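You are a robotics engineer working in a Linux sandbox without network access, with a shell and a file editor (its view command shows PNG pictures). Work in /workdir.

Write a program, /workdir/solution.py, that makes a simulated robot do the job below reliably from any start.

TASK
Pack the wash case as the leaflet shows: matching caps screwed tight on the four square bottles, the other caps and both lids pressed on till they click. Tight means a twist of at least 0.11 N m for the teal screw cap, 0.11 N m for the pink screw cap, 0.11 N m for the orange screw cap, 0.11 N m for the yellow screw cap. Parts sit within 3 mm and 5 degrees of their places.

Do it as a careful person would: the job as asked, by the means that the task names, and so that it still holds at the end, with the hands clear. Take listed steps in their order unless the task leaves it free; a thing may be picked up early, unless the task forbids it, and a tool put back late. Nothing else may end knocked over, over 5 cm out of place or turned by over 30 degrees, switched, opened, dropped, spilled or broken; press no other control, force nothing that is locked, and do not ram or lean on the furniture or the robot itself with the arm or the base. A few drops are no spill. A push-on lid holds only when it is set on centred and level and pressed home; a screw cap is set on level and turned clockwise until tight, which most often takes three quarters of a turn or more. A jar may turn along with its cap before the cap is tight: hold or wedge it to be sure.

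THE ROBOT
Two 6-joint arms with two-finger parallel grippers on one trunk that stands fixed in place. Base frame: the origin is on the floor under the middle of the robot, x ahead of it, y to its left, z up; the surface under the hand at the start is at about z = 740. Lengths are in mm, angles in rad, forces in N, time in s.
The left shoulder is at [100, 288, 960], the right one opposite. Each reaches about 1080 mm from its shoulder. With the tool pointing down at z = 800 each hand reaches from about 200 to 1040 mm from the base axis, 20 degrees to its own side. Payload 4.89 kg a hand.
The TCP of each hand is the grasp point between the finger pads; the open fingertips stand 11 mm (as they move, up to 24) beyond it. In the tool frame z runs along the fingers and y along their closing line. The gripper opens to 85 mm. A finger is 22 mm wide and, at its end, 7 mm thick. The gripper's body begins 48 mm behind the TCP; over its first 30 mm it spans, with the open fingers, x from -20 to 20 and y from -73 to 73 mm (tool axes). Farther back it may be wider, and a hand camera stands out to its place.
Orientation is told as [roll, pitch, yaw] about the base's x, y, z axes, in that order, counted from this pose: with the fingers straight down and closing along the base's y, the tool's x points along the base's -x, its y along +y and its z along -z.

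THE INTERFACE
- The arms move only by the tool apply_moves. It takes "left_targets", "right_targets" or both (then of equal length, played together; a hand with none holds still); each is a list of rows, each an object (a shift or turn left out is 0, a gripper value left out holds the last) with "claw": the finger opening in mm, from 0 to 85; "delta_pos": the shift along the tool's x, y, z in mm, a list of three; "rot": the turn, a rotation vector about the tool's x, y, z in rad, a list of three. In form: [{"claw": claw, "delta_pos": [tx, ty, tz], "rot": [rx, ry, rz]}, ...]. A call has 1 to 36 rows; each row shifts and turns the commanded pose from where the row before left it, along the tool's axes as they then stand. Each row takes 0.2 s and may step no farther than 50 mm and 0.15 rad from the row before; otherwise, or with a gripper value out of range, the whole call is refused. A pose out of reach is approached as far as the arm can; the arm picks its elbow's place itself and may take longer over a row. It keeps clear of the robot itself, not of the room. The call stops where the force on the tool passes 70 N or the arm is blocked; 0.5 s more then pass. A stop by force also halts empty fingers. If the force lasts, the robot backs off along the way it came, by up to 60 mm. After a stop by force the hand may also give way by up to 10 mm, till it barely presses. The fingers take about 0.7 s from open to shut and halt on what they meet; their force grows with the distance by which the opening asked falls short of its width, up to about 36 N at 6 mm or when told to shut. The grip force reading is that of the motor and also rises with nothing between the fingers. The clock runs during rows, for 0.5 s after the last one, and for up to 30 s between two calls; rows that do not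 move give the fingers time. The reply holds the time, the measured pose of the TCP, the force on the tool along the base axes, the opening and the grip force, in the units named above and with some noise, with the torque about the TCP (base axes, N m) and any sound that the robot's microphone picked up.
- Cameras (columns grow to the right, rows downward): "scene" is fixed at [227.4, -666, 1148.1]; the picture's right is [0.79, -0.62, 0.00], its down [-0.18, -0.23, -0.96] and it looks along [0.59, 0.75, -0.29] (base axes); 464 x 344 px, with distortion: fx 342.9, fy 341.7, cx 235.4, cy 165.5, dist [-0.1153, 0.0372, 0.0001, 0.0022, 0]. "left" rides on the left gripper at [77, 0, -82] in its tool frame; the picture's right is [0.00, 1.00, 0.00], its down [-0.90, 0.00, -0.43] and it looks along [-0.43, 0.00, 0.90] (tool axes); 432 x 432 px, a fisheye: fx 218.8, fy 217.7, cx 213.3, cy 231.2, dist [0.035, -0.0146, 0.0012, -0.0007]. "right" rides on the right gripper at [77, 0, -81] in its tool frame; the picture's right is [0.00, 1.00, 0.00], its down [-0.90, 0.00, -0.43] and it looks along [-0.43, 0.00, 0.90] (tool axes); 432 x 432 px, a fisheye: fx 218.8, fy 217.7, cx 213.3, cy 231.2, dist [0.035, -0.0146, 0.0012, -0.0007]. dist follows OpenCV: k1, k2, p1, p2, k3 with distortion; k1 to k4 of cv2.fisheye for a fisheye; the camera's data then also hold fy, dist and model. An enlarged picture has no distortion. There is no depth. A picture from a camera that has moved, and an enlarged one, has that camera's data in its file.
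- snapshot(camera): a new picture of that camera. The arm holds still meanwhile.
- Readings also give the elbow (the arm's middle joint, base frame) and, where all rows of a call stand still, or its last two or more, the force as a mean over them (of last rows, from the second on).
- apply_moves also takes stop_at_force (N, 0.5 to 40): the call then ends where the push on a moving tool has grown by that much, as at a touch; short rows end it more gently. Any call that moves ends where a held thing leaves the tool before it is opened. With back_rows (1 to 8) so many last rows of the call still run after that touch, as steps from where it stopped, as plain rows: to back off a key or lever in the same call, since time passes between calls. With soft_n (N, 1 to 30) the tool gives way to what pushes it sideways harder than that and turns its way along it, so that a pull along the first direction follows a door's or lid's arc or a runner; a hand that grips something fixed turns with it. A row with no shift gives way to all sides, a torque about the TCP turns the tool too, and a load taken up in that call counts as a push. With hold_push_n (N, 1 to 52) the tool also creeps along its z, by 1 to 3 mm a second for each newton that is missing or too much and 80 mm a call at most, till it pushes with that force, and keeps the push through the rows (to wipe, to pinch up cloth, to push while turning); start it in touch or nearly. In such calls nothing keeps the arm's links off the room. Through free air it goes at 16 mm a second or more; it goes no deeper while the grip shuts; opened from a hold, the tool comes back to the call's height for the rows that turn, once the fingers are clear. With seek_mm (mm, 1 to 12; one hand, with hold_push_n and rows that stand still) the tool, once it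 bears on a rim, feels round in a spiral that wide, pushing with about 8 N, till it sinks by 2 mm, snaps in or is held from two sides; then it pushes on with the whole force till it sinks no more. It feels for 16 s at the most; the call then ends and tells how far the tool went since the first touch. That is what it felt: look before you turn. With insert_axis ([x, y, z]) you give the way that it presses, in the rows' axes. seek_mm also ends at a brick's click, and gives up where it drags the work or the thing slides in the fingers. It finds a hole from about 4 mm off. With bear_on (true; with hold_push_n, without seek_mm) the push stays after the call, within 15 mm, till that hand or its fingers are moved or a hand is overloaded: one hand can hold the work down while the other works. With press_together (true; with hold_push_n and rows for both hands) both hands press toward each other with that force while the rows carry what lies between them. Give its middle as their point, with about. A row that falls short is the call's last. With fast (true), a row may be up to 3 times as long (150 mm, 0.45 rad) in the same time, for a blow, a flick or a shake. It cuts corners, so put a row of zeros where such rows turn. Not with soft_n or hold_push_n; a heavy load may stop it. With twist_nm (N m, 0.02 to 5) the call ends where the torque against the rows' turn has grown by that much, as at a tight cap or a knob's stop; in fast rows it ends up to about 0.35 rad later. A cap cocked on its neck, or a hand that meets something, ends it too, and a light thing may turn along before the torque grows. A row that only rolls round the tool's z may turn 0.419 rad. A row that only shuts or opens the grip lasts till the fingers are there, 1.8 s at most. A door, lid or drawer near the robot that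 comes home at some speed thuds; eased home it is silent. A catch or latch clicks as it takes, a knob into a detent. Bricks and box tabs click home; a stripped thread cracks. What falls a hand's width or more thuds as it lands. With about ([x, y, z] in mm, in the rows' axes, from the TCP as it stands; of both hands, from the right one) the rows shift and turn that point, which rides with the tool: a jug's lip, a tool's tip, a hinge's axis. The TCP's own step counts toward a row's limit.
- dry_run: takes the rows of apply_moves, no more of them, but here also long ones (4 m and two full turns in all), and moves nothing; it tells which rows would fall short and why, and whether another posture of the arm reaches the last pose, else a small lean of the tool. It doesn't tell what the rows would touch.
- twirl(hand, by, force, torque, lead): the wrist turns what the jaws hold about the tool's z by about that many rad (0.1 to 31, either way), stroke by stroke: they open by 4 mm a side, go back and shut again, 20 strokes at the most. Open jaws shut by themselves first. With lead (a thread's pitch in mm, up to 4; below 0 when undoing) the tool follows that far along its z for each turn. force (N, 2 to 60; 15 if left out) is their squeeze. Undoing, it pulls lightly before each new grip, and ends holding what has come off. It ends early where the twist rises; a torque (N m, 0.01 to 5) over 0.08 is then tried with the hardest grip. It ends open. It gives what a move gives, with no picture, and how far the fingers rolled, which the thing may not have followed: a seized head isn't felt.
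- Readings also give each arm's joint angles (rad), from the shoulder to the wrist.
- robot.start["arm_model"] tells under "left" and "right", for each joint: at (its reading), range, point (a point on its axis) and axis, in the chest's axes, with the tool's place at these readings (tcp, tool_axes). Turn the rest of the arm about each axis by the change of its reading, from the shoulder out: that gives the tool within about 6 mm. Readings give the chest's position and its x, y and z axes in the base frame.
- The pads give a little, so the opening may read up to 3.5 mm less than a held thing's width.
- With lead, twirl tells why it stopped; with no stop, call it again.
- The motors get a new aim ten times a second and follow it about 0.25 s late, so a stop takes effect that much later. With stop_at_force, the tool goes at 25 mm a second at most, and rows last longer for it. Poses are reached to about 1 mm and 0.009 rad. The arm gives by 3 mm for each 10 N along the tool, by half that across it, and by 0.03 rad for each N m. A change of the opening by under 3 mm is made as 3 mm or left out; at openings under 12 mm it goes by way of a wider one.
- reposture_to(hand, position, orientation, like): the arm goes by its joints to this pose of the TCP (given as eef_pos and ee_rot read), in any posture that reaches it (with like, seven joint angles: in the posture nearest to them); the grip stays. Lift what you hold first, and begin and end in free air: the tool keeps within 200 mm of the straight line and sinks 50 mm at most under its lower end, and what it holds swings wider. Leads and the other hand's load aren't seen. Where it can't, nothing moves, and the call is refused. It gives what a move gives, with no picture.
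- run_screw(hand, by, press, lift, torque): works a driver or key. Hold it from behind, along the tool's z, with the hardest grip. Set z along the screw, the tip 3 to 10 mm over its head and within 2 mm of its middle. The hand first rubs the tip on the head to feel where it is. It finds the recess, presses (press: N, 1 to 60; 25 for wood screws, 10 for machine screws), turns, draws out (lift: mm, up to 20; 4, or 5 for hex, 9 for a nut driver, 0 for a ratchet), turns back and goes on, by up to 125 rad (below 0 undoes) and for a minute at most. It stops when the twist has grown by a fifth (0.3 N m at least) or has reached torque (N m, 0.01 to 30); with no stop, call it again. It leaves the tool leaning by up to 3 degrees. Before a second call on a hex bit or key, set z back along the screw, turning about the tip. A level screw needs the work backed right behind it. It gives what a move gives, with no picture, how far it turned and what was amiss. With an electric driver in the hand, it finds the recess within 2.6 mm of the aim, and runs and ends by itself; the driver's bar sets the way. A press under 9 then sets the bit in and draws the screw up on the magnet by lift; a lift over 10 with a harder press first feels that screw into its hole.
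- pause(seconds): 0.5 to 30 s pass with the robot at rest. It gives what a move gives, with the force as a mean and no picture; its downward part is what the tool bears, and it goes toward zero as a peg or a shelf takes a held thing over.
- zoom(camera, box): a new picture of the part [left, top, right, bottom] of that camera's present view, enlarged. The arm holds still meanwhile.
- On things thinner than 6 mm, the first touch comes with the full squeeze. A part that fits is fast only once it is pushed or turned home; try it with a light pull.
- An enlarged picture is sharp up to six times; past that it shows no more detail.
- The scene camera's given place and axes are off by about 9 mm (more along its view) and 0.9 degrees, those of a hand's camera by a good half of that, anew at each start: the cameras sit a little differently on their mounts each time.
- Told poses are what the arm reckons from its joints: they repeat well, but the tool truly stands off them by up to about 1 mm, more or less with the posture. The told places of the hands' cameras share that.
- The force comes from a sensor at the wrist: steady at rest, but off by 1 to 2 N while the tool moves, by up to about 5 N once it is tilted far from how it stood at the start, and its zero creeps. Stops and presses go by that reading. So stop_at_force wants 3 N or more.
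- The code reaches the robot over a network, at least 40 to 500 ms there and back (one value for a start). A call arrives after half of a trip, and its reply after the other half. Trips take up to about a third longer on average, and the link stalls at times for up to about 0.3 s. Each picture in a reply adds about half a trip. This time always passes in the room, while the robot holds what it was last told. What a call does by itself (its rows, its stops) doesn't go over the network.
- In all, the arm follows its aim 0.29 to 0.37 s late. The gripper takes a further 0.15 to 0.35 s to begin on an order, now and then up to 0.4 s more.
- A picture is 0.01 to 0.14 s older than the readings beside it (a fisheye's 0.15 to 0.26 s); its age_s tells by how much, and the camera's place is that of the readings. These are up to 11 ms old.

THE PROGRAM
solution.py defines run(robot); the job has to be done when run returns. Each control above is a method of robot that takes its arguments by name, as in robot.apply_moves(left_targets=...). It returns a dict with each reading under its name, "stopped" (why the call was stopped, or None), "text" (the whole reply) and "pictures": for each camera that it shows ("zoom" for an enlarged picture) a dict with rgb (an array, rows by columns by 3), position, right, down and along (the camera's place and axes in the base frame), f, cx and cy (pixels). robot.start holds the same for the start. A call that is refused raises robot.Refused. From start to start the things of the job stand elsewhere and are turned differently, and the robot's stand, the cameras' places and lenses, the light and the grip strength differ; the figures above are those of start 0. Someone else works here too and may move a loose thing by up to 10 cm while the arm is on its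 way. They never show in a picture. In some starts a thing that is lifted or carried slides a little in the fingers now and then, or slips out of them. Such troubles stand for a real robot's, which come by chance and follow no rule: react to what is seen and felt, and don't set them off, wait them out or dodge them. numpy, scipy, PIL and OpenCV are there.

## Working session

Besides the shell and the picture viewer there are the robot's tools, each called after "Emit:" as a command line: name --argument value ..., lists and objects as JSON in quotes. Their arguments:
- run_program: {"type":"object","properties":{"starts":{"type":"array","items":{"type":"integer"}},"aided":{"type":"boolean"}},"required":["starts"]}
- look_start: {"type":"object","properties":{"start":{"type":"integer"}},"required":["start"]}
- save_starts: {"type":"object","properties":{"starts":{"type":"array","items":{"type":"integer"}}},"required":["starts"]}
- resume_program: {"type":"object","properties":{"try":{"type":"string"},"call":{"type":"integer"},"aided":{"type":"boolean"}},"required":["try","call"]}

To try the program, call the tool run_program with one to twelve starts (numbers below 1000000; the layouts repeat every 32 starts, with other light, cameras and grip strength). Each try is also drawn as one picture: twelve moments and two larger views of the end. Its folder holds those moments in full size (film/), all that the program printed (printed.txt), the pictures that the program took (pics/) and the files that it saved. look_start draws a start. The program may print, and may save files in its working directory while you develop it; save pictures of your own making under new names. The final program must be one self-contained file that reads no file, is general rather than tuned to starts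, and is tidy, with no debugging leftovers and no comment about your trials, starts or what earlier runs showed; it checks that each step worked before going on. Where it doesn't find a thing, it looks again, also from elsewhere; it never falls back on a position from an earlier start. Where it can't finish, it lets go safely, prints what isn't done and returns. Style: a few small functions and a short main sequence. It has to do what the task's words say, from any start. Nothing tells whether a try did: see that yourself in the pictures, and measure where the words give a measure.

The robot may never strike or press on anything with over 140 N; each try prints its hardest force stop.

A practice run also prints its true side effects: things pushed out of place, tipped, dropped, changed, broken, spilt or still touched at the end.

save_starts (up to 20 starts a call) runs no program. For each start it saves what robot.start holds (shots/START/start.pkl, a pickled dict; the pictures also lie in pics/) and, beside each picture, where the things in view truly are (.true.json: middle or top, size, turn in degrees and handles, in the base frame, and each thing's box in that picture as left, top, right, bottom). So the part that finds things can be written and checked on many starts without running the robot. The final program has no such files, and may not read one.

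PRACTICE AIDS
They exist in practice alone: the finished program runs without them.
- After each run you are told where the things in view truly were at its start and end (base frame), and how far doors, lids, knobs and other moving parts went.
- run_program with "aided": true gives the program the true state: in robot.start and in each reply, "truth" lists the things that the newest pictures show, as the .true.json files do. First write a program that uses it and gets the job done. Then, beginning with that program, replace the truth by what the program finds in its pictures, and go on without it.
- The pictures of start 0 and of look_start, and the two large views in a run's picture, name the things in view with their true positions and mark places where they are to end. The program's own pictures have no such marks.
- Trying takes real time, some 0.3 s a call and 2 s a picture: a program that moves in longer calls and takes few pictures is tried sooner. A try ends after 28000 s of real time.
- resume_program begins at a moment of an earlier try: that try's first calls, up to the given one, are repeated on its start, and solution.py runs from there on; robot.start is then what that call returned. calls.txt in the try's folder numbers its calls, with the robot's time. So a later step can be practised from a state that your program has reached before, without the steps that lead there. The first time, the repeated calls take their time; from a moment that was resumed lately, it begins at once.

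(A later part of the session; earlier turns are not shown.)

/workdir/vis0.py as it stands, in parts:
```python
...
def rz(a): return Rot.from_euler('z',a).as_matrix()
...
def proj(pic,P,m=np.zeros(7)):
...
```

View /workdir/v/a.png

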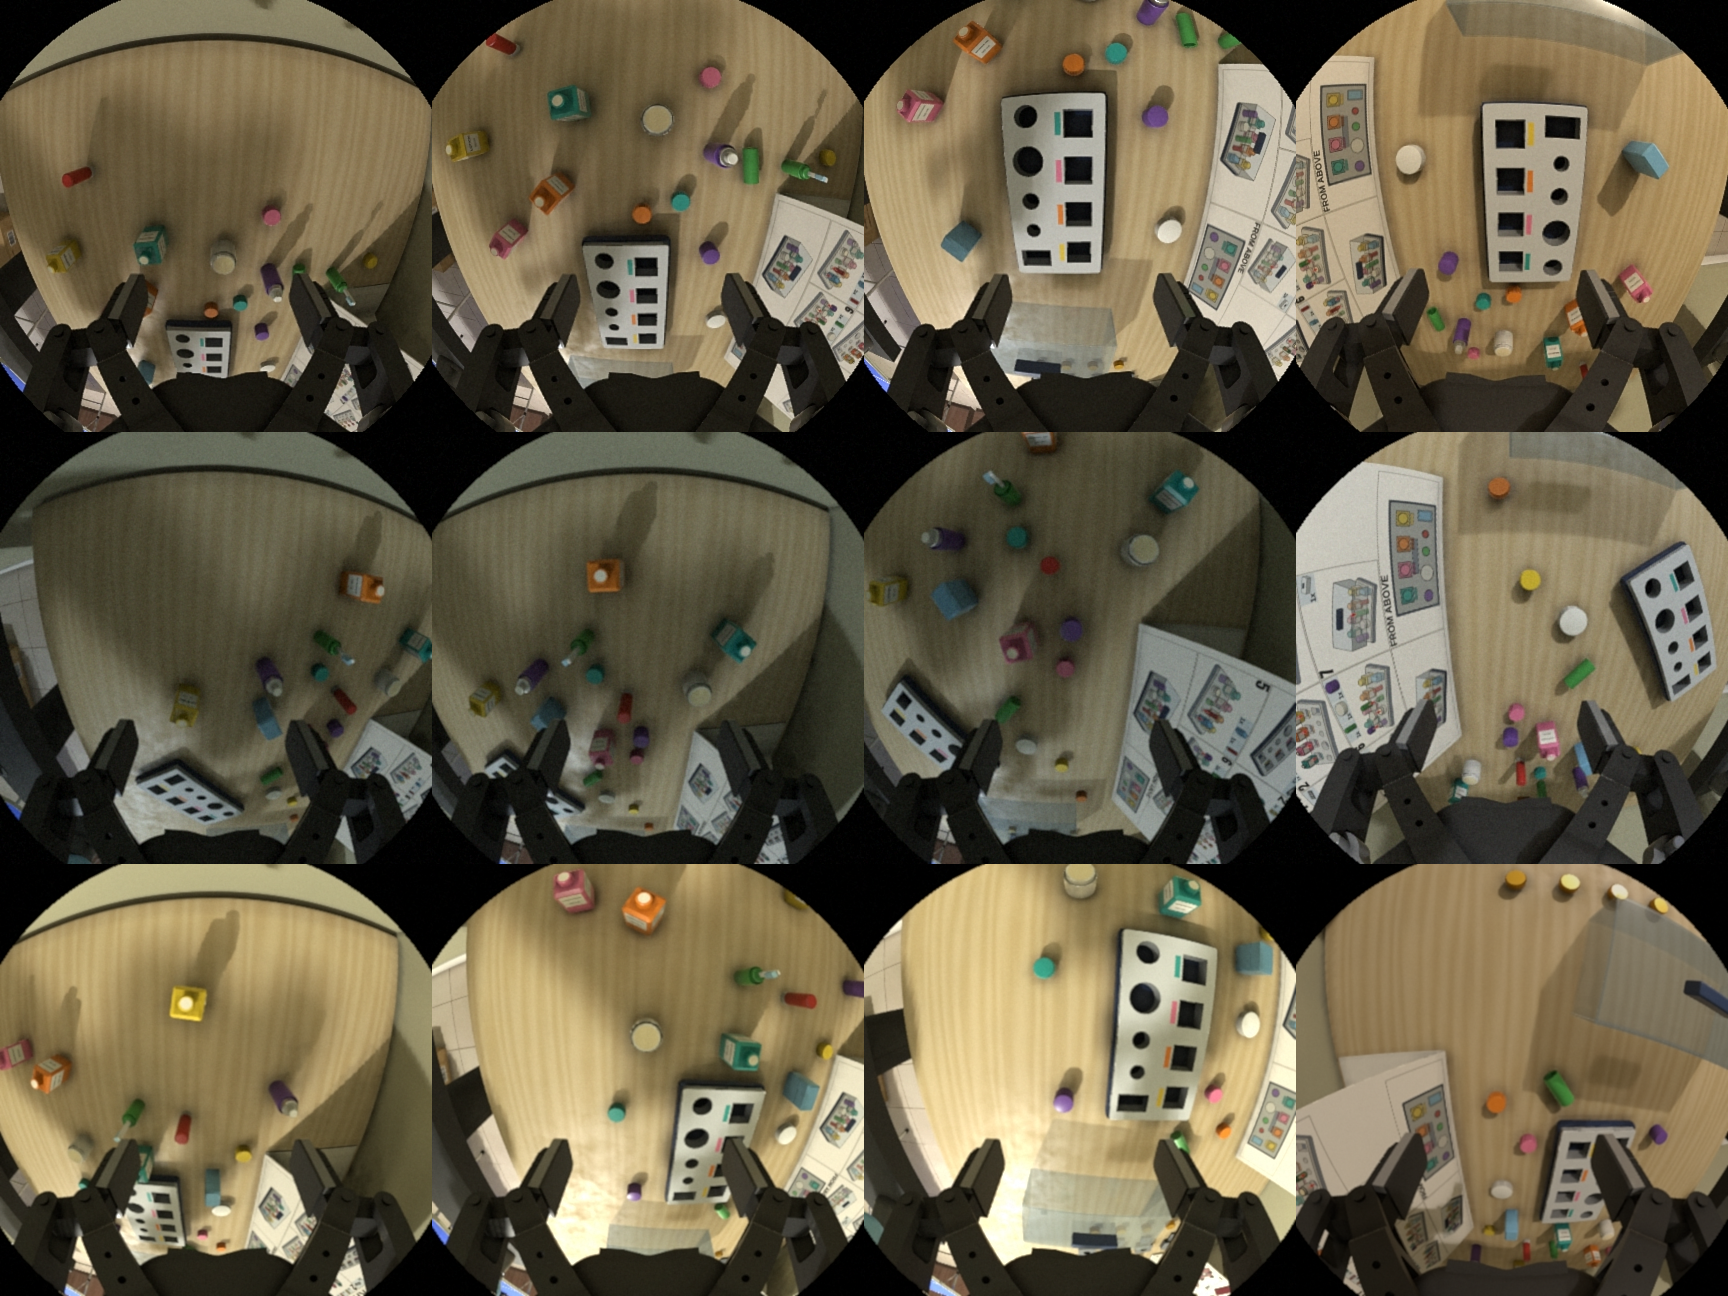

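```bash
cd /workdir; cat > col.py <<'E'
from vis0 import *
np.set_printoptions(suppress=True,precision=2,linewidth=170)
Z={'shampoo bottle':8,'conditioner bottle':8,'shower gel bottle':8,'lotion bottle':8,'spray bottle':20,'cream pot':12,'travel toothbrush':20,'lip balm':35,'soap case':35,'teal screw cap':12,'pink screw cap':12,'orange screw cap':12,'yellow screw cap':12,'purple spray cap':18,'white pot lid':10}
out={}
for s in (2,9,10,36,45,61):
    L=pickle.load(open(f'runs/010_start{s}/log.pkl','rb')); t=L[-1]['t']
    f=lambda c:np.array([np.log((c[...,0]+2)/(c[...,1]+2)),np.log((c[...,2]+2)/(c[...,1]+2))])
    w=[]
    for e in L[:6]:
        w.append(f(np.median(e['pic']['rgb'][100:230,130:300].reshape(-1,3),0)))
    w0=np.median(w,0)
    c=t['wash case']; P=np.array(c['centre'])+rz(np.radians(c['yaw']))@[0,-8,14]; u=proj(L[7]['pic'],P).astype(int)
    foam=L[7]['pic']['rgb'][u[1]-1:u[1]+2,u[0]-1:u[0]+2].reshape(-1,3).mean(0)
    print(s,'wood',w0,np.std(w,0),'foam',foam,f(foam)-w0)
    for e in L:
        if e['tag'] in Z:
            P=np.array(t[e['tag']]['centre']); P[2]=740+Z[e['tag']]; u=proj(e['pic'],P).astype(int)
            if u.min()<10 or u.max()>420: continue
            px=np.median(e['pic']['rgb'][u[1]-8:u[1]+9,u[0]-8:u[0]+9].reshape(-1,3),0)
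            wl=np.median(e['pic']['rgb'].reshape(-1,3),0)
            out.setdefault(e['tag'],[]).append((f(px)-w0,px[1]/wl[1]))
            out.setdefault('wood',[]).append((f(wl)-w0,wl[1]))
for k,v in out.items():
    if k!='wood': print(k.ljust(19),' '.join('%5.2f %5.2f %3.1f |'%(*a,b) for a,b in v))
a=np.array([x[0] for x in out['wood']]); print(a.min(0),a.max(0))
E
python3 col.py
```

```text
2 wood [ 0.15 -0.37] [0.02 0.06] foam [150.33 149.33 138.22] [-0.14  0.29]
9 wood [ 0.05 -0.3 ] [0.02 0.04] foam [116.56 129.   130.22] [-0.15  0.31]
10 wood [ 0.14 -0.44] [0.02 0.07] foam [144.67 142.22 116.11] [-0.12  0.24]
36 wood [ 0.12 -0.41] [0.03 0.05] foam [139.22 143.33 128.44] [-0.15  0.31]
45 wood [ 0.14 -0.32] [0.03 0.06] foam [128.22 126.11 116.78] [-0.12  0.25]
61 wood [ 0.14 -0.43] [0.02 0.05] foam [149.78 149.56 135.  ] [-0.14  0.33]
shampoo bottle      -0.08  0.13 1.1 | -0.08  0.11 1.0 | -0.10  0.20 1.4 | -1.18  0.24 1.3 | -0.13  0.27 1.5 | -0.08  0.15 1.1 |
conditioner bottle   0.41  0.36 0.7 | -0.11  0.25 1.9 | -0.08  0.17 1.4 |  0.48  0.43 0.8 |  0.50  0.56 1.0 |  0.39  0.47 0.8 |
shower gel bottle   -0.09  0.24 1.8 | -0.07  0.17 1.0 |  0.10 -0.54 0.9 |  0.06  0.07 1.0 | -0.12  0.29 1.8 | -0.08  0.17 1.3 |
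lotion bottle       -0.08  0.15 1.2 | -0.05  0.07 1.0 |  0.02 -0.91 1.5 |  0.01 -0.75 1.4 |  0.02 -0.90 1.3 | -0.06  0.13 1.1 |
spray bottle         0.21  0.88 0.6 |  0.23  0.67 0.4 |  0.18  0.73 0.5 |  0.21  0.98 0.4 |  0.19  0.87 0.5 |  0.24  0.95 0.6 |
cream pot           -0.09  0.16 1.2 | -0.08  0.14 1.0 | -0.09  0.17 1.2 | -0.05  0.03 1.4 | -0.07  0.08 1.8 | -0.10  0.23 1.6 |
travel toothbrush   -0.75 -0.38 1.3 | -0.54 -0.51 0.6 | -0.56 -0.40 0.9 | -0.88 -0.52 0.8 | -0.86 -0.42 1.1 | -0.43 -0.47 0.7 |
lip balm             0.86  0.00 0.4 |  0.79 -0.21 0.3 |  0.75 -0.03 0.4 |  1.03  0.04 0.5 |  0.96  0.14 0.4 |  0.57 -0.03 0.4 |
soap case           -0.38  0.40 1.1 | -0.39  0.35 1.0 | -0.44  0.42 1.0 | -0.48  0.47 1.3 | -0.48  0.46 1.3 | -0.42  0.40 1.2 |
teal screw cap      -1.20  0.24 1.1 | -1.19  0.15 0.8 | -1.14  0.26 0.9 | -1.08  0.16 1.0 | -1.04  0.16 0.8 | -1.10  0.14 1.0 |
pink screw cap       0.49  0.49 0.8 |  0.58  0.47 0.6 |  0.45  0.56 0.8 |  0.47  0.46 0.7 |  0.50  0.44 0.8 |  0.51  0.45 0.8 |
orange screw cap     0.45 -0.76 0.9 |  0.47 -0.78 0.5 |  0.40 -0.67 0.8 |  0.42 -0.70 0.8 |  0.44 -0.62 0.8 |  0.46 -0.75 1.0 |
yellow screw cap     0.05 -0.97 1.2 |  0.05 -0.93 1.0 |  0.03 -0.90 1.3 |  0.01 -0.95 1.3 |  0.03 -0.94 1.3 |  0.04 -1.02 1.1 |
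purple spray cap     0.21  0.96 0.5 |  0.25  0.91 0.5 |  0.22  0.99 0.5 |  0.22  1.00 0.5 |  0.22  0.95 0.5 |  0.26  1.01 0.7 |
white pot lid       -0.12  0.28 1.5 | -0.10  0.18 1.3 | -0.14  0.33 1.5 | -0.10  0.17 1.4 | -0.12  0.27 1.6 | -0.10  0.19 1.1 |
[-0.14 -0.11] [0.17 0.16]
```

```bash
cd /workdir && ls && cat xlib.py && cat vis0.py && cat kin0.py && cat truth.py
```

```text
ba.py
ba2.py
col.py
e1.py
e2.py
e3.py
e4.py
e5.py
e6.py
grid.py
kin0.py
m26.npy
m26r.npy
mont.py
pics
runs
shots
showlog.py
solution.py
start0
tab.py
truth.py
v
vis0.py
xlib.py
import numpy as np, pickle, time, os
from scipy.spatial.transform import Rotation as Rot
R0=np.diag([-1.,1,-1])
def rz(a): return Rot.from_euler('z',a).as_matrix()
def rv(v): return Rot.from_rotvec(v).as_matrix()
class X:
    def __init__(s,robot):
        s.r=robot; s.last=dict(robot.start); s.n=0; s.log=[]
    def pose(s,h):
        return np.array(s.last[h+'_eef_pos'],float), Rot.from_euler('xyz',s.last[h+'_ee_rot']).as_matrix()@R0
    def upd(s,r):
        s.last.update(r); return r
    def rows(s,p,R,q,Q,step=45,ang=0.14,claw=None):
        w=Rot.from_matrix(R.T@Q).as_rotvec()
        n=int(max(1,np.ceil(np.linalg.norm(q-p)/step),np.ceil(np.linalg.norm(w)/ang)))
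        out=[]
        for i in range(n):
            Ri=R@rv(w*i/n)
            row={'delta_pos':(Ri.T@(q-p)/n).tolist(),'rot':(w/n).tolist()}
            if claw is not None: row['claw']=claw
            out.append(row)
        return out
    def go(s,h,q,Q=None,claw=None,step=45,ang=0.14,say=False,**kw):
        p,R=s.pose(h); q=np.array(q,float); Q=R if Q is None else Q
        rows=s.rows(p,R,q,Q,step,ang,claw)
        for i in range(0,len(rows),36):
            r=s.upd(s.r.apply_moves(**{h+'_targets':rows[i:i+36]},**kw))
        if say or r['stopped']: s.say(h,r)
        return r
    def say(s,h,r,tag=''):
        print(tag,'t',r.get('time_s'),h,r.get(h+'_eef_pos'),r.get(h+'_ee_rot'),'F',r.get(h+'_contact_force'),'M',r.get(h+'_moment'),'w',r.get(h+'_width'),'g',r.get(h+'_grip_force'),'stop',r['stopped'])
        for l in r['text'].split('\n'):
            if not l.startswith(('time_s','left_','right_','chest','left joints','right joints')): print('    ',l)
    def claw(s,h,w,say=False):
        r=s.upd(s.r.apply_moves(**{h+'_targets':[{'claw':w}]}))
        if say: s.say(h,r,'claw')
        return r
    def keep(s,tag,h,pic):
        s.log.append(dict(tag=tag,hand=h,pic=pic,pose=s.pose(h) if h!='scene' else None,width=s.last.get(h+'_width')))
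    def snap(s,h,tag=''):
        r=s.r.snapshot(camera=h); pic=r['pictures'][h]; s.keep(tag,h,pic); s.cam=pic; return pic
    def zoom(s,h,box,tag=''):
        r=s.r.zoom(camera=h,box=[int(round(b)) for b in box]); pic=r['pictures']['zoom']; s.keep(tag,h,pic); return pic
    def px(s,h,P):
        p,R=s.pose(h)
        c=p+R@np.array([77,0,-82.]); A=R@np.array([[0,1,0],[-0.9026,0,-0.4305],[-0.4305,0,0.9026]]).T
        v=A.T@(np.array(P,float)-c); r=np.hypot(v[0],v[1]); th=np.arctan2(r,v[2])
        d=th*(1+.035*th**2-.0146*th**4)
        return np.array([213.3+218.8*d*v[0]/r,231.2+217.7*d*v[1]/r])
    def zoom_at(s,h,P,half,tag=''):
        u=np.clip(s.px(h,P),half,431-half)
        return s.zoom(h,[u[0]-half,u[1]-half,u[0]+half,u[1]+half],tag)
    def dump(s,name='log.pkl'):
        pickle.dump(s.log,open(name,'wb'))
def T(robot):
    return {t['name']:t for t in robot.start['truth']}
import numpy as np, cv2, pickle
from scipy.spatial.transform import Rotation as Rot
from scipy.optimize import least_squares
def rz(a): return Rot.from_euler('z',a).as_matrix()
def rv(v): return Rot.from_rotvec(v).as_matrix()
def proj(pic,P,m=np.zeros(7)):
    A=np.array([pic['right'],pic['down'],pic['along']]).T
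    u,_,vt=np.linalg.svd(A); A=u@vt
    c=pic['position']+A@m[:3]; A=A@rv(m[3:6])
    v=(P-c)@A
    k=1+(m[6] if len(m)>6 else 0)
    if pic.get('model')=='fisheye':
        r=np.hypot(v[...,0],v[...,1])+1e-9; th=np.arctan2(r,v[...,2]); d=pic['dist']
        s=th*(1+d[0]*th**2+d[1]*th**4+d[2]*th**6+d[3]*th**8)/r
    else: s=1/v[...,2]
    return np.stack([pic['cx']+k*pic['f']*s*v[...,0],pic['cy']+k*pic.get('fy',pic['f'])*s*v[...,1]],-1)
def samp(im,uv):
    uv=np.asarray(uv,np.float32)
    return cv2.remap(im,uv[...,0],uv[...,1],cv2.INTER_LINEAR,borderMode=cv2.BORDER_CONSTANT)
def ray(pic,uv,m=np.zeros(7)):
    A=np.array([pic['right'],pic['down'],pic['along']]).T
    c=np.array(pic['position'])+A@m[:3]; A=A@rv(m[3:6])
    d=A@np.array([(uv[0]-pic['cx'])/pic['f'],(uv[1]-pic['cy'])/pic['f'],1]); return c,d/np.linalg.norm(d)
def hit(pic,uv,axis,val,m=np.zeros(7)):
    c,d=ray(pic,uv,m); return c+d*(val-c[axis])/d[axis]
from vis0 import *
R0=np.diag([-1.,1,-1])
def arm(side,p,R):
    s=-1 if side=='left' else 1
    B=np.array([60,-420*s,960.]); W=p-242*R[:,2]; d=W-B
    phi=np.arctan2(d[1],d[0])-np.arcsin(s*134/np.hypot(d[0],d[1]))
    er=np.array([np.cos(phi),np.sin(phi),0]); et=np.array([-er[1],er[0],0])
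    a=np.cross(R[:,2],et); a/=np.linalg.norm(a)
    V=W-100*a-s*127*et
    return phi,W,V,np.hypot((V-B)@er,V[2]-B[2])
if __name__=='__main__':
    for p,e in (([671.1, 425.5, 922.8],[-0.017, -0.899, -0.518]),([669.9, 412.8, 923.3],[-0.004, -0.901, -0.533]),([649.7, 458.7, 1071.8],[0,0,0])):
        print(arm('left',np.array(p),Rot.from_euler('xyz',e).as_matrix()@R0))
import json,glob,numpy as np
def truth(s):
    d={}
    for f in glob.glob(f'/workdir/shots/{s%32}/pics/*.true.json'):
        for t in json.load(open(f))['things']: d[t['name']]=t
    return d
```

```bash
cd /workdir && cat e6.py && cat ba2.py && cat showlog.py && cat grid.py && ls runs && ls shots/0 && cat shots/0/pics/*scene*.true.json | head -80
```

```text
def run(robot):
    x=X(robot); t=T(robot); t0=time.time()
    c=np.array(t['wash case']['centre']); c[2]=768
    x.go('right',[450,-520,1050],R0)
    for h,yaw,pts in (('left',-1.57,[(560,370),(800,370),(800,180),(560,180),(560,-20),(800,-20)]),('right',1.57,[(560,-220),(800,-220),(800,-20),(560,-20)])):
        for p in pts:
            x.go(h,[p[0],p[1],950],rz(yaw)@R0); x.snap(h,'survey')
        for a in (yaw,0,-yaw):
            x.go(h,[c[0],c[1],900],rz(a)@R0); x.upd(robot.pause(seconds=0.5)); x.zoom_at(h,c,130,'case')
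        x.go(h,[c[0],c[1],930],R0)
        if h=='left':
            for n,k in t.items():
                if n=='wash case': continue
                P=np.array(k['centre']); q=P[:2]-[10,0]; q[1]=min(q[1],390)
                d=q-[60,420]; L=np.linalg.norm(d); pitch=0
                if L>880: q=np.array([60,420])+d*880/L
                x.go(h,[q[0],q[1],880],R0); x.zoom_at(h,P,55,n)
            x.go(h,[450,380,1050],R0)
    x.log.append(dict(tag='truth',t=t,pic=robot.start['pictures']['scene']))
    x.dump(); print(time.time()-t0)
from vis0 import *
L=pickle.load(open('runs/006_start26/log.pkl','rb'))[:15]+[pickle.load(open('runs/005_start26/log.pkl','rb'))[i] for i in (1,3,5,7)]
pics=[e['pic'] for e in L]
# feature: cx,cy,hx,hy (hy None => circle)
F=[('r',[-87,30,17.5,17.5]),('r',[-29,30,17.5,17.5]),('r',[29,30,17.5,17.5]),('r',[87,30,17.5,17.5]),
 ('c',[-98,-32,14.5,0]),('c',[-42,-32,19.5,0]),('c',[10,-32,11.5,0]),('c',[52,-32,10,0]),('r',[97,-32,13.5,21.5]),
 ('r',[-87,6,14,3.5]),('r',[-29,6,14,3.5]),('r',[29,6,14,3.5]),('r',[87,6,14,3.5]),('o',[0,0,124,62])]
g0=np.array([f[1] for f in F],float)
def pts(g):
    P=[];N=[]
    for (k,_),(cx,cy,hx,hy) in zip(F,g):
        if k=='c':
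            a=np.linspace(0,2*np.pi,32,endpoint=False); n=np.c_[np.cos(a),np.sin(a)]; P.append([cx,cy]+hx*n);N.append(n)
        else:
            t=np.linspace(-.75,.75,8); s=-1 if k=='o' else 1
            for sg in(-1,1):
                P.append(np.c_[cx+t*hx,np.full(8,cy+sg*hy)]);N.append(np.tile([0,sg*s],(8,1)))
                P.append(np.c_[np.full(8,cx+sg*hx),cy+t*hy]);N.append(np.tile([sg*s,0],(8,1)))
    P=np.vstack(P);N=np.vstack(N)
    return np.c_[P,0*P[:,0]],np.c_[N,0*P[:,0]]
def unpack(x): return x[:7],x[7:13],x[13:].reshape(-1,4)
def world(P,q): return P@(rv([q[4],q[5],0])@rz(q[3])).T+q[:3]
x=np.r_[np.zeros(7),582,-14,768,np.radians(176),0,0,g0.ravel()]; x0=x.copy()
sig=np.r_[5,5,5,.01,.01,.01,1e-5,1,1,5,.01,.01,.01,np.full(g0.size,1.)]
ims=[cv2.GaussianBlur(p['rgb'].astype(np.float32).min(2),(0,0),.7) for p in pics]

def observe(p,im,m,q,rng):
    P,N=pts(g0)
    u=proj(p,world(P,q),m); T=np.cross(N,[0,0,1.]); t=proj(p,world(P+T*.5,q),m)-u; sc=np.linalg.norm(t,axis=1)*2
    n=np.c_[-t[:,1],t[:,0]]; n/=np.linalg.norm(n,axis=1)[:,None]
    n*=np.sign(((proj(p,world(P+N,q),m)-u)*n).sum(1))[:,None]
    R=rng*np.median(sc); s=np.arange(-R,R+.01,.25)
    uv=u[:,None]+s[None,:,None]*n[:,None]
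    gr=samp(im,uv+n[:,None]*.5)-samp(im,uv-n[:,None]*.5)
    k=gr.argmax(1); ok=(k>0)&(k<len(s)-1)&(gr.max(1)>5)&(u.min(1)>R+2)&(u.max(1)<429-R)
    w=np.clip(gr-0.5*gr.max(1,keepdims=True),0,None)*(abs(s[None]-s[k][:,None])<2); off=(w*s).sum(1)/(w.sum(1)+1e-9)
    return P[ok],(u+off[:,None]*n)[ok],n[ok]
np.set_printoptions(suppress=True,precision=3,linewidth=150)
def solve(idx,x0,sig,sched=(8,7,5,3,2,1.5,1,1)):
    x=x0.copy()
    for rng in sched:
        obs=[observe(pics[i],ims[i],x[:7],x[7:],rng) for i in idx]
        f=lambda x:np.concatenate([((proj(pics[i],world(P,x[7:]),x[:7])-u)*n).sum(1) for i,(P,u,n) in zip(idx,obs)])
        for _ in range(3):
            r=f(x); w=1/np.sqrt(1+(r/max(.4,rng/2))**2)/3
            J=np.stack([(f(x+d*1e-3)-r)/1e-3 for d in np.diag(sig)],1)
            x=x+sig*np.linalg.lstsq(np.vstack([J*w[:,None],np.eye(len(x))]),-np.r_[r*w,(x-x0)/sig],rcond=None)[0]
    return x,np.median(abs(r))
x0=x0[:13]
for fs in (1e-6,.01):
    sig=np.r_[3,3,3,.006,.006,.006,fs,10,10,.5,.1,.003,.003]
    x,r=solve(range(len(pics)),x0,sig); print(x,np.degrees(x[10]),r)
    if fs<1e-3: xb=x
for i in range(len(pics)):
    y,r=solve([i],xb,np.r_[np.full(7,1e-7),10,10,10,.1,.003,.003],(2,1,1)); print(i,(y-xb)[7:],round(r,2))
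np.save('m26.npy',xb[:7])
import pickle,sys,cv2,numpy as np
from grid import grid
def show(f,out,idx=None,cols=4,sc=1,gain=1.0):
    L=pickle.load(open(f,'rb'))
    ims=[]
    for i,e in enumerate(L):
        if idx is not None and i not in idx: continue
        im=np.clip(e['pic']['rgb'][:,:,::-1]*gain,0,255).astype(np.uint8).copy()
        if sc!=1: im=cv2.resize(im,None,fx=sc,fy=sc,interpolation=cv2.INTER_CUBIC if sc>1 else cv2.INTER_AREA)
        cv2.putText(im,f"{i} {e['tag']}",(3,14),0,0.5,(0,255,255),1); ims.append(im)
    grid(ims,out,cols)
if __name__=='__main__':
    a=sys.argv
    show(a[1],'v/a.png',eval(a[2]) if len(a)>2 else None,int(a[3]) if len(a)>3 else 4,float(a[4]) if len(a)>4 else 1,float(a[5]) if len(a)>5 else 1)
import sys,cv2,numpy as np
def grid(files,out,cols=3,sc=1.0,label=True):
    ims=[]
    for f in files:
        im=cv2.imread(f) if isinstance(f,str) else f
        if sc!=1: im=cv2.resize(im,None,fx=sc,fy=sc,interpolation=cv2.INTER_CUBIC if sc>1 else cv2.INTER_AREA)
        if label and isinstance(f,str): cv2.putText(im,f.split('/')[-1][:-4],(3,14),0,0.5,(0,255,255),1)
        ims.append(im)
    H=max(i.shape[0] for i in ims);W=max(i.shape[1] for i in ims)
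    rows=(len(ims)+cols-1)//cols
    o=np.zeros((rows*H,cols*W,3),np.uint8)
    for k,i in enumerate(ims): o[k//cols*H:k//cols*H+i.shape[0],k%cols*W:k%cols*W+i.shape[1]]=i
    cv2.imwrite(out,o)
if __name__=='__main__':
    grid(sys.argv[4:],sys.argv[1],int(sys.argv[2]),float(sys.argv[3]))
002_start1
004_start0
005_start26
006_start26
007_start26
008_start26
009_start26
010_start10
010_start2
010_start36
010_start45
010_start61
010_start9
pics
start.pkl
{"time_s": 0.0, "things": [{"name": "wash case", "centre": [770.0, 41.0, 754.0], "size": [256.0, 132.0, 28.0], "yaw": -85.0, "tilt": 0, "foot_top_z": [740.0, 768.0], "box": [186, 180, 275, 225]}, {"name": "shampoo bottle", "centre": [747.0, 236.0, 776.0], "size": [34.0, 34.0, 72.0], "yaw": -94.0, "tilt": 0, "foot_top_z": [740.0, 812.0], "box": [176, 166, 191, 188]}, {"name": "conditioner bottle", "centre": [858.0, 436.0, 776.0], "size": [34.0, 34.0, 72.0], "yaw": -79.0, "tilt": 0, "foot_top_z": [740.0, 812.0], "box": [175, 148, 188, 167]}, {"name": "shower gel bottle", "centre": [653.0, 83.0, 776.0], "size": [34.0, 34.0, 72.0], "yaw": 69.0, "tilt": 0, "foot_top_z": [740.0, 812.0], "box": [175, 185, 191, 213]}, {"name": "lotion bottle", "centre": [679.0, 336.0, 776.0], "size": [34.0, 34.0, 72.0], "yaw": 0.0, "tilt": 0, "foot_top_z": [740.0, 812.0], "box": [144, 162, 158, 185]}, {"name": "spray bottle", "centre": [802.0, 504.0, 777.0], "size": [28.0, 28.0, 75.0], "yaw": -87.0, "tilt": 0, "foot_top_z": [740.0, 815.0], "box": [157, 146, 164, 166]}, {"name": "cream pot", "centre": [874.0, 305.0, 762.0], "size": [38.0, 38.0, 44.0], "yaw": -91.0, "tilt": 0, "foot_top_z": [740.0, 784.0], "box": [199, 161, 209, 175]}, {"name": "travel toothbrush", "centre": [920.0, 358.0, 785.0], "size": [22.0, 22.0, 90.0], "yaw": -109.0, "tilt":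 0, "foot_top_z": [740.0, 830.0], "box": [203, 145, 209, 164]}, {"name": "lip balm", "centre": [891.0, 84.0, 771.0], "size": [19.0, 19.0, 62.0], "yaw": -154.0, "tilt": 0, "foot_top_z": [740.0, 802.0], "box": [244, 171, 251, 191]}, {"name": "soap case", "centre": [772.0, 409.0, 769.0], "size": [26.0, 42.0, 58.0], "yaw": -7.0, "tilt": 0, "foot_top_z": [740.0, 798.0], "box": [159, 156, 171, 174]}, {"name": "teal screw cap", "centre": [890.0, 144.0, 749.0], "size": [26.0, 26.0, 18.0], "yaw": 14.0, "tilt": 0, "foot_top_z": [740.0, 758.0], "box": [232, 179, 240, 186]}, {"name": "pink screw cap", "centre": [544.0, 100.0, 749.0], "size": [26.0, 26.0, 18.0], "yaw": -57.0, "tilt": 0, "foot_top_z": [740.0, 758.0], "box": [139, 211, 150, 221]}, {"name": "orange screw cap", "centre": [946.0, 286.0, 749.0], "size": [26.0, 26.0, 18.0], "yaw": 130.0, "tilt": 0, "foot_top_z": [740.0, 758.0], "box": [219, 166, 226, 172]}, {"name": "yellow screw cap", "centre": [1016.0, 310.0, 749.0], "size": [26.0, 26.0, 18.0], "yaw": -65.0, "tilt": 0, "foot_top_z": [740.0, 758.0], "box": [230, 160, 236, 166]}, {"name": "purple spray cap", "centre": [891.0, 12.0, 753.0], "size": [28.0, 28.0, 26.0], "yaw": 125.0, "tilt": 0, "foot_top_z": [740.0, 766.0], "box": [259, 188, 268, 199]}, {"name": "white pot lid", "centre": [935.0, -100.0, 747.0], "size": [40.0, 40.0, 15.0], "yaw": 39.0, "tilt": 0, "foot_top_z": [740.0, 755.0], "box": [295, 198, 308, 208]}]}
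```

```bash
cd /workdir && python3 showlog.py runs/010_start36/log.pkl "[0,1,2,3,4,5,24,25,26,27,6,7]" 4 1 1 && ls start0/pics
```

```text
000_left.json
000_left.png
000_right.json
000_right.png
000_scene.json
000_scene.png
```

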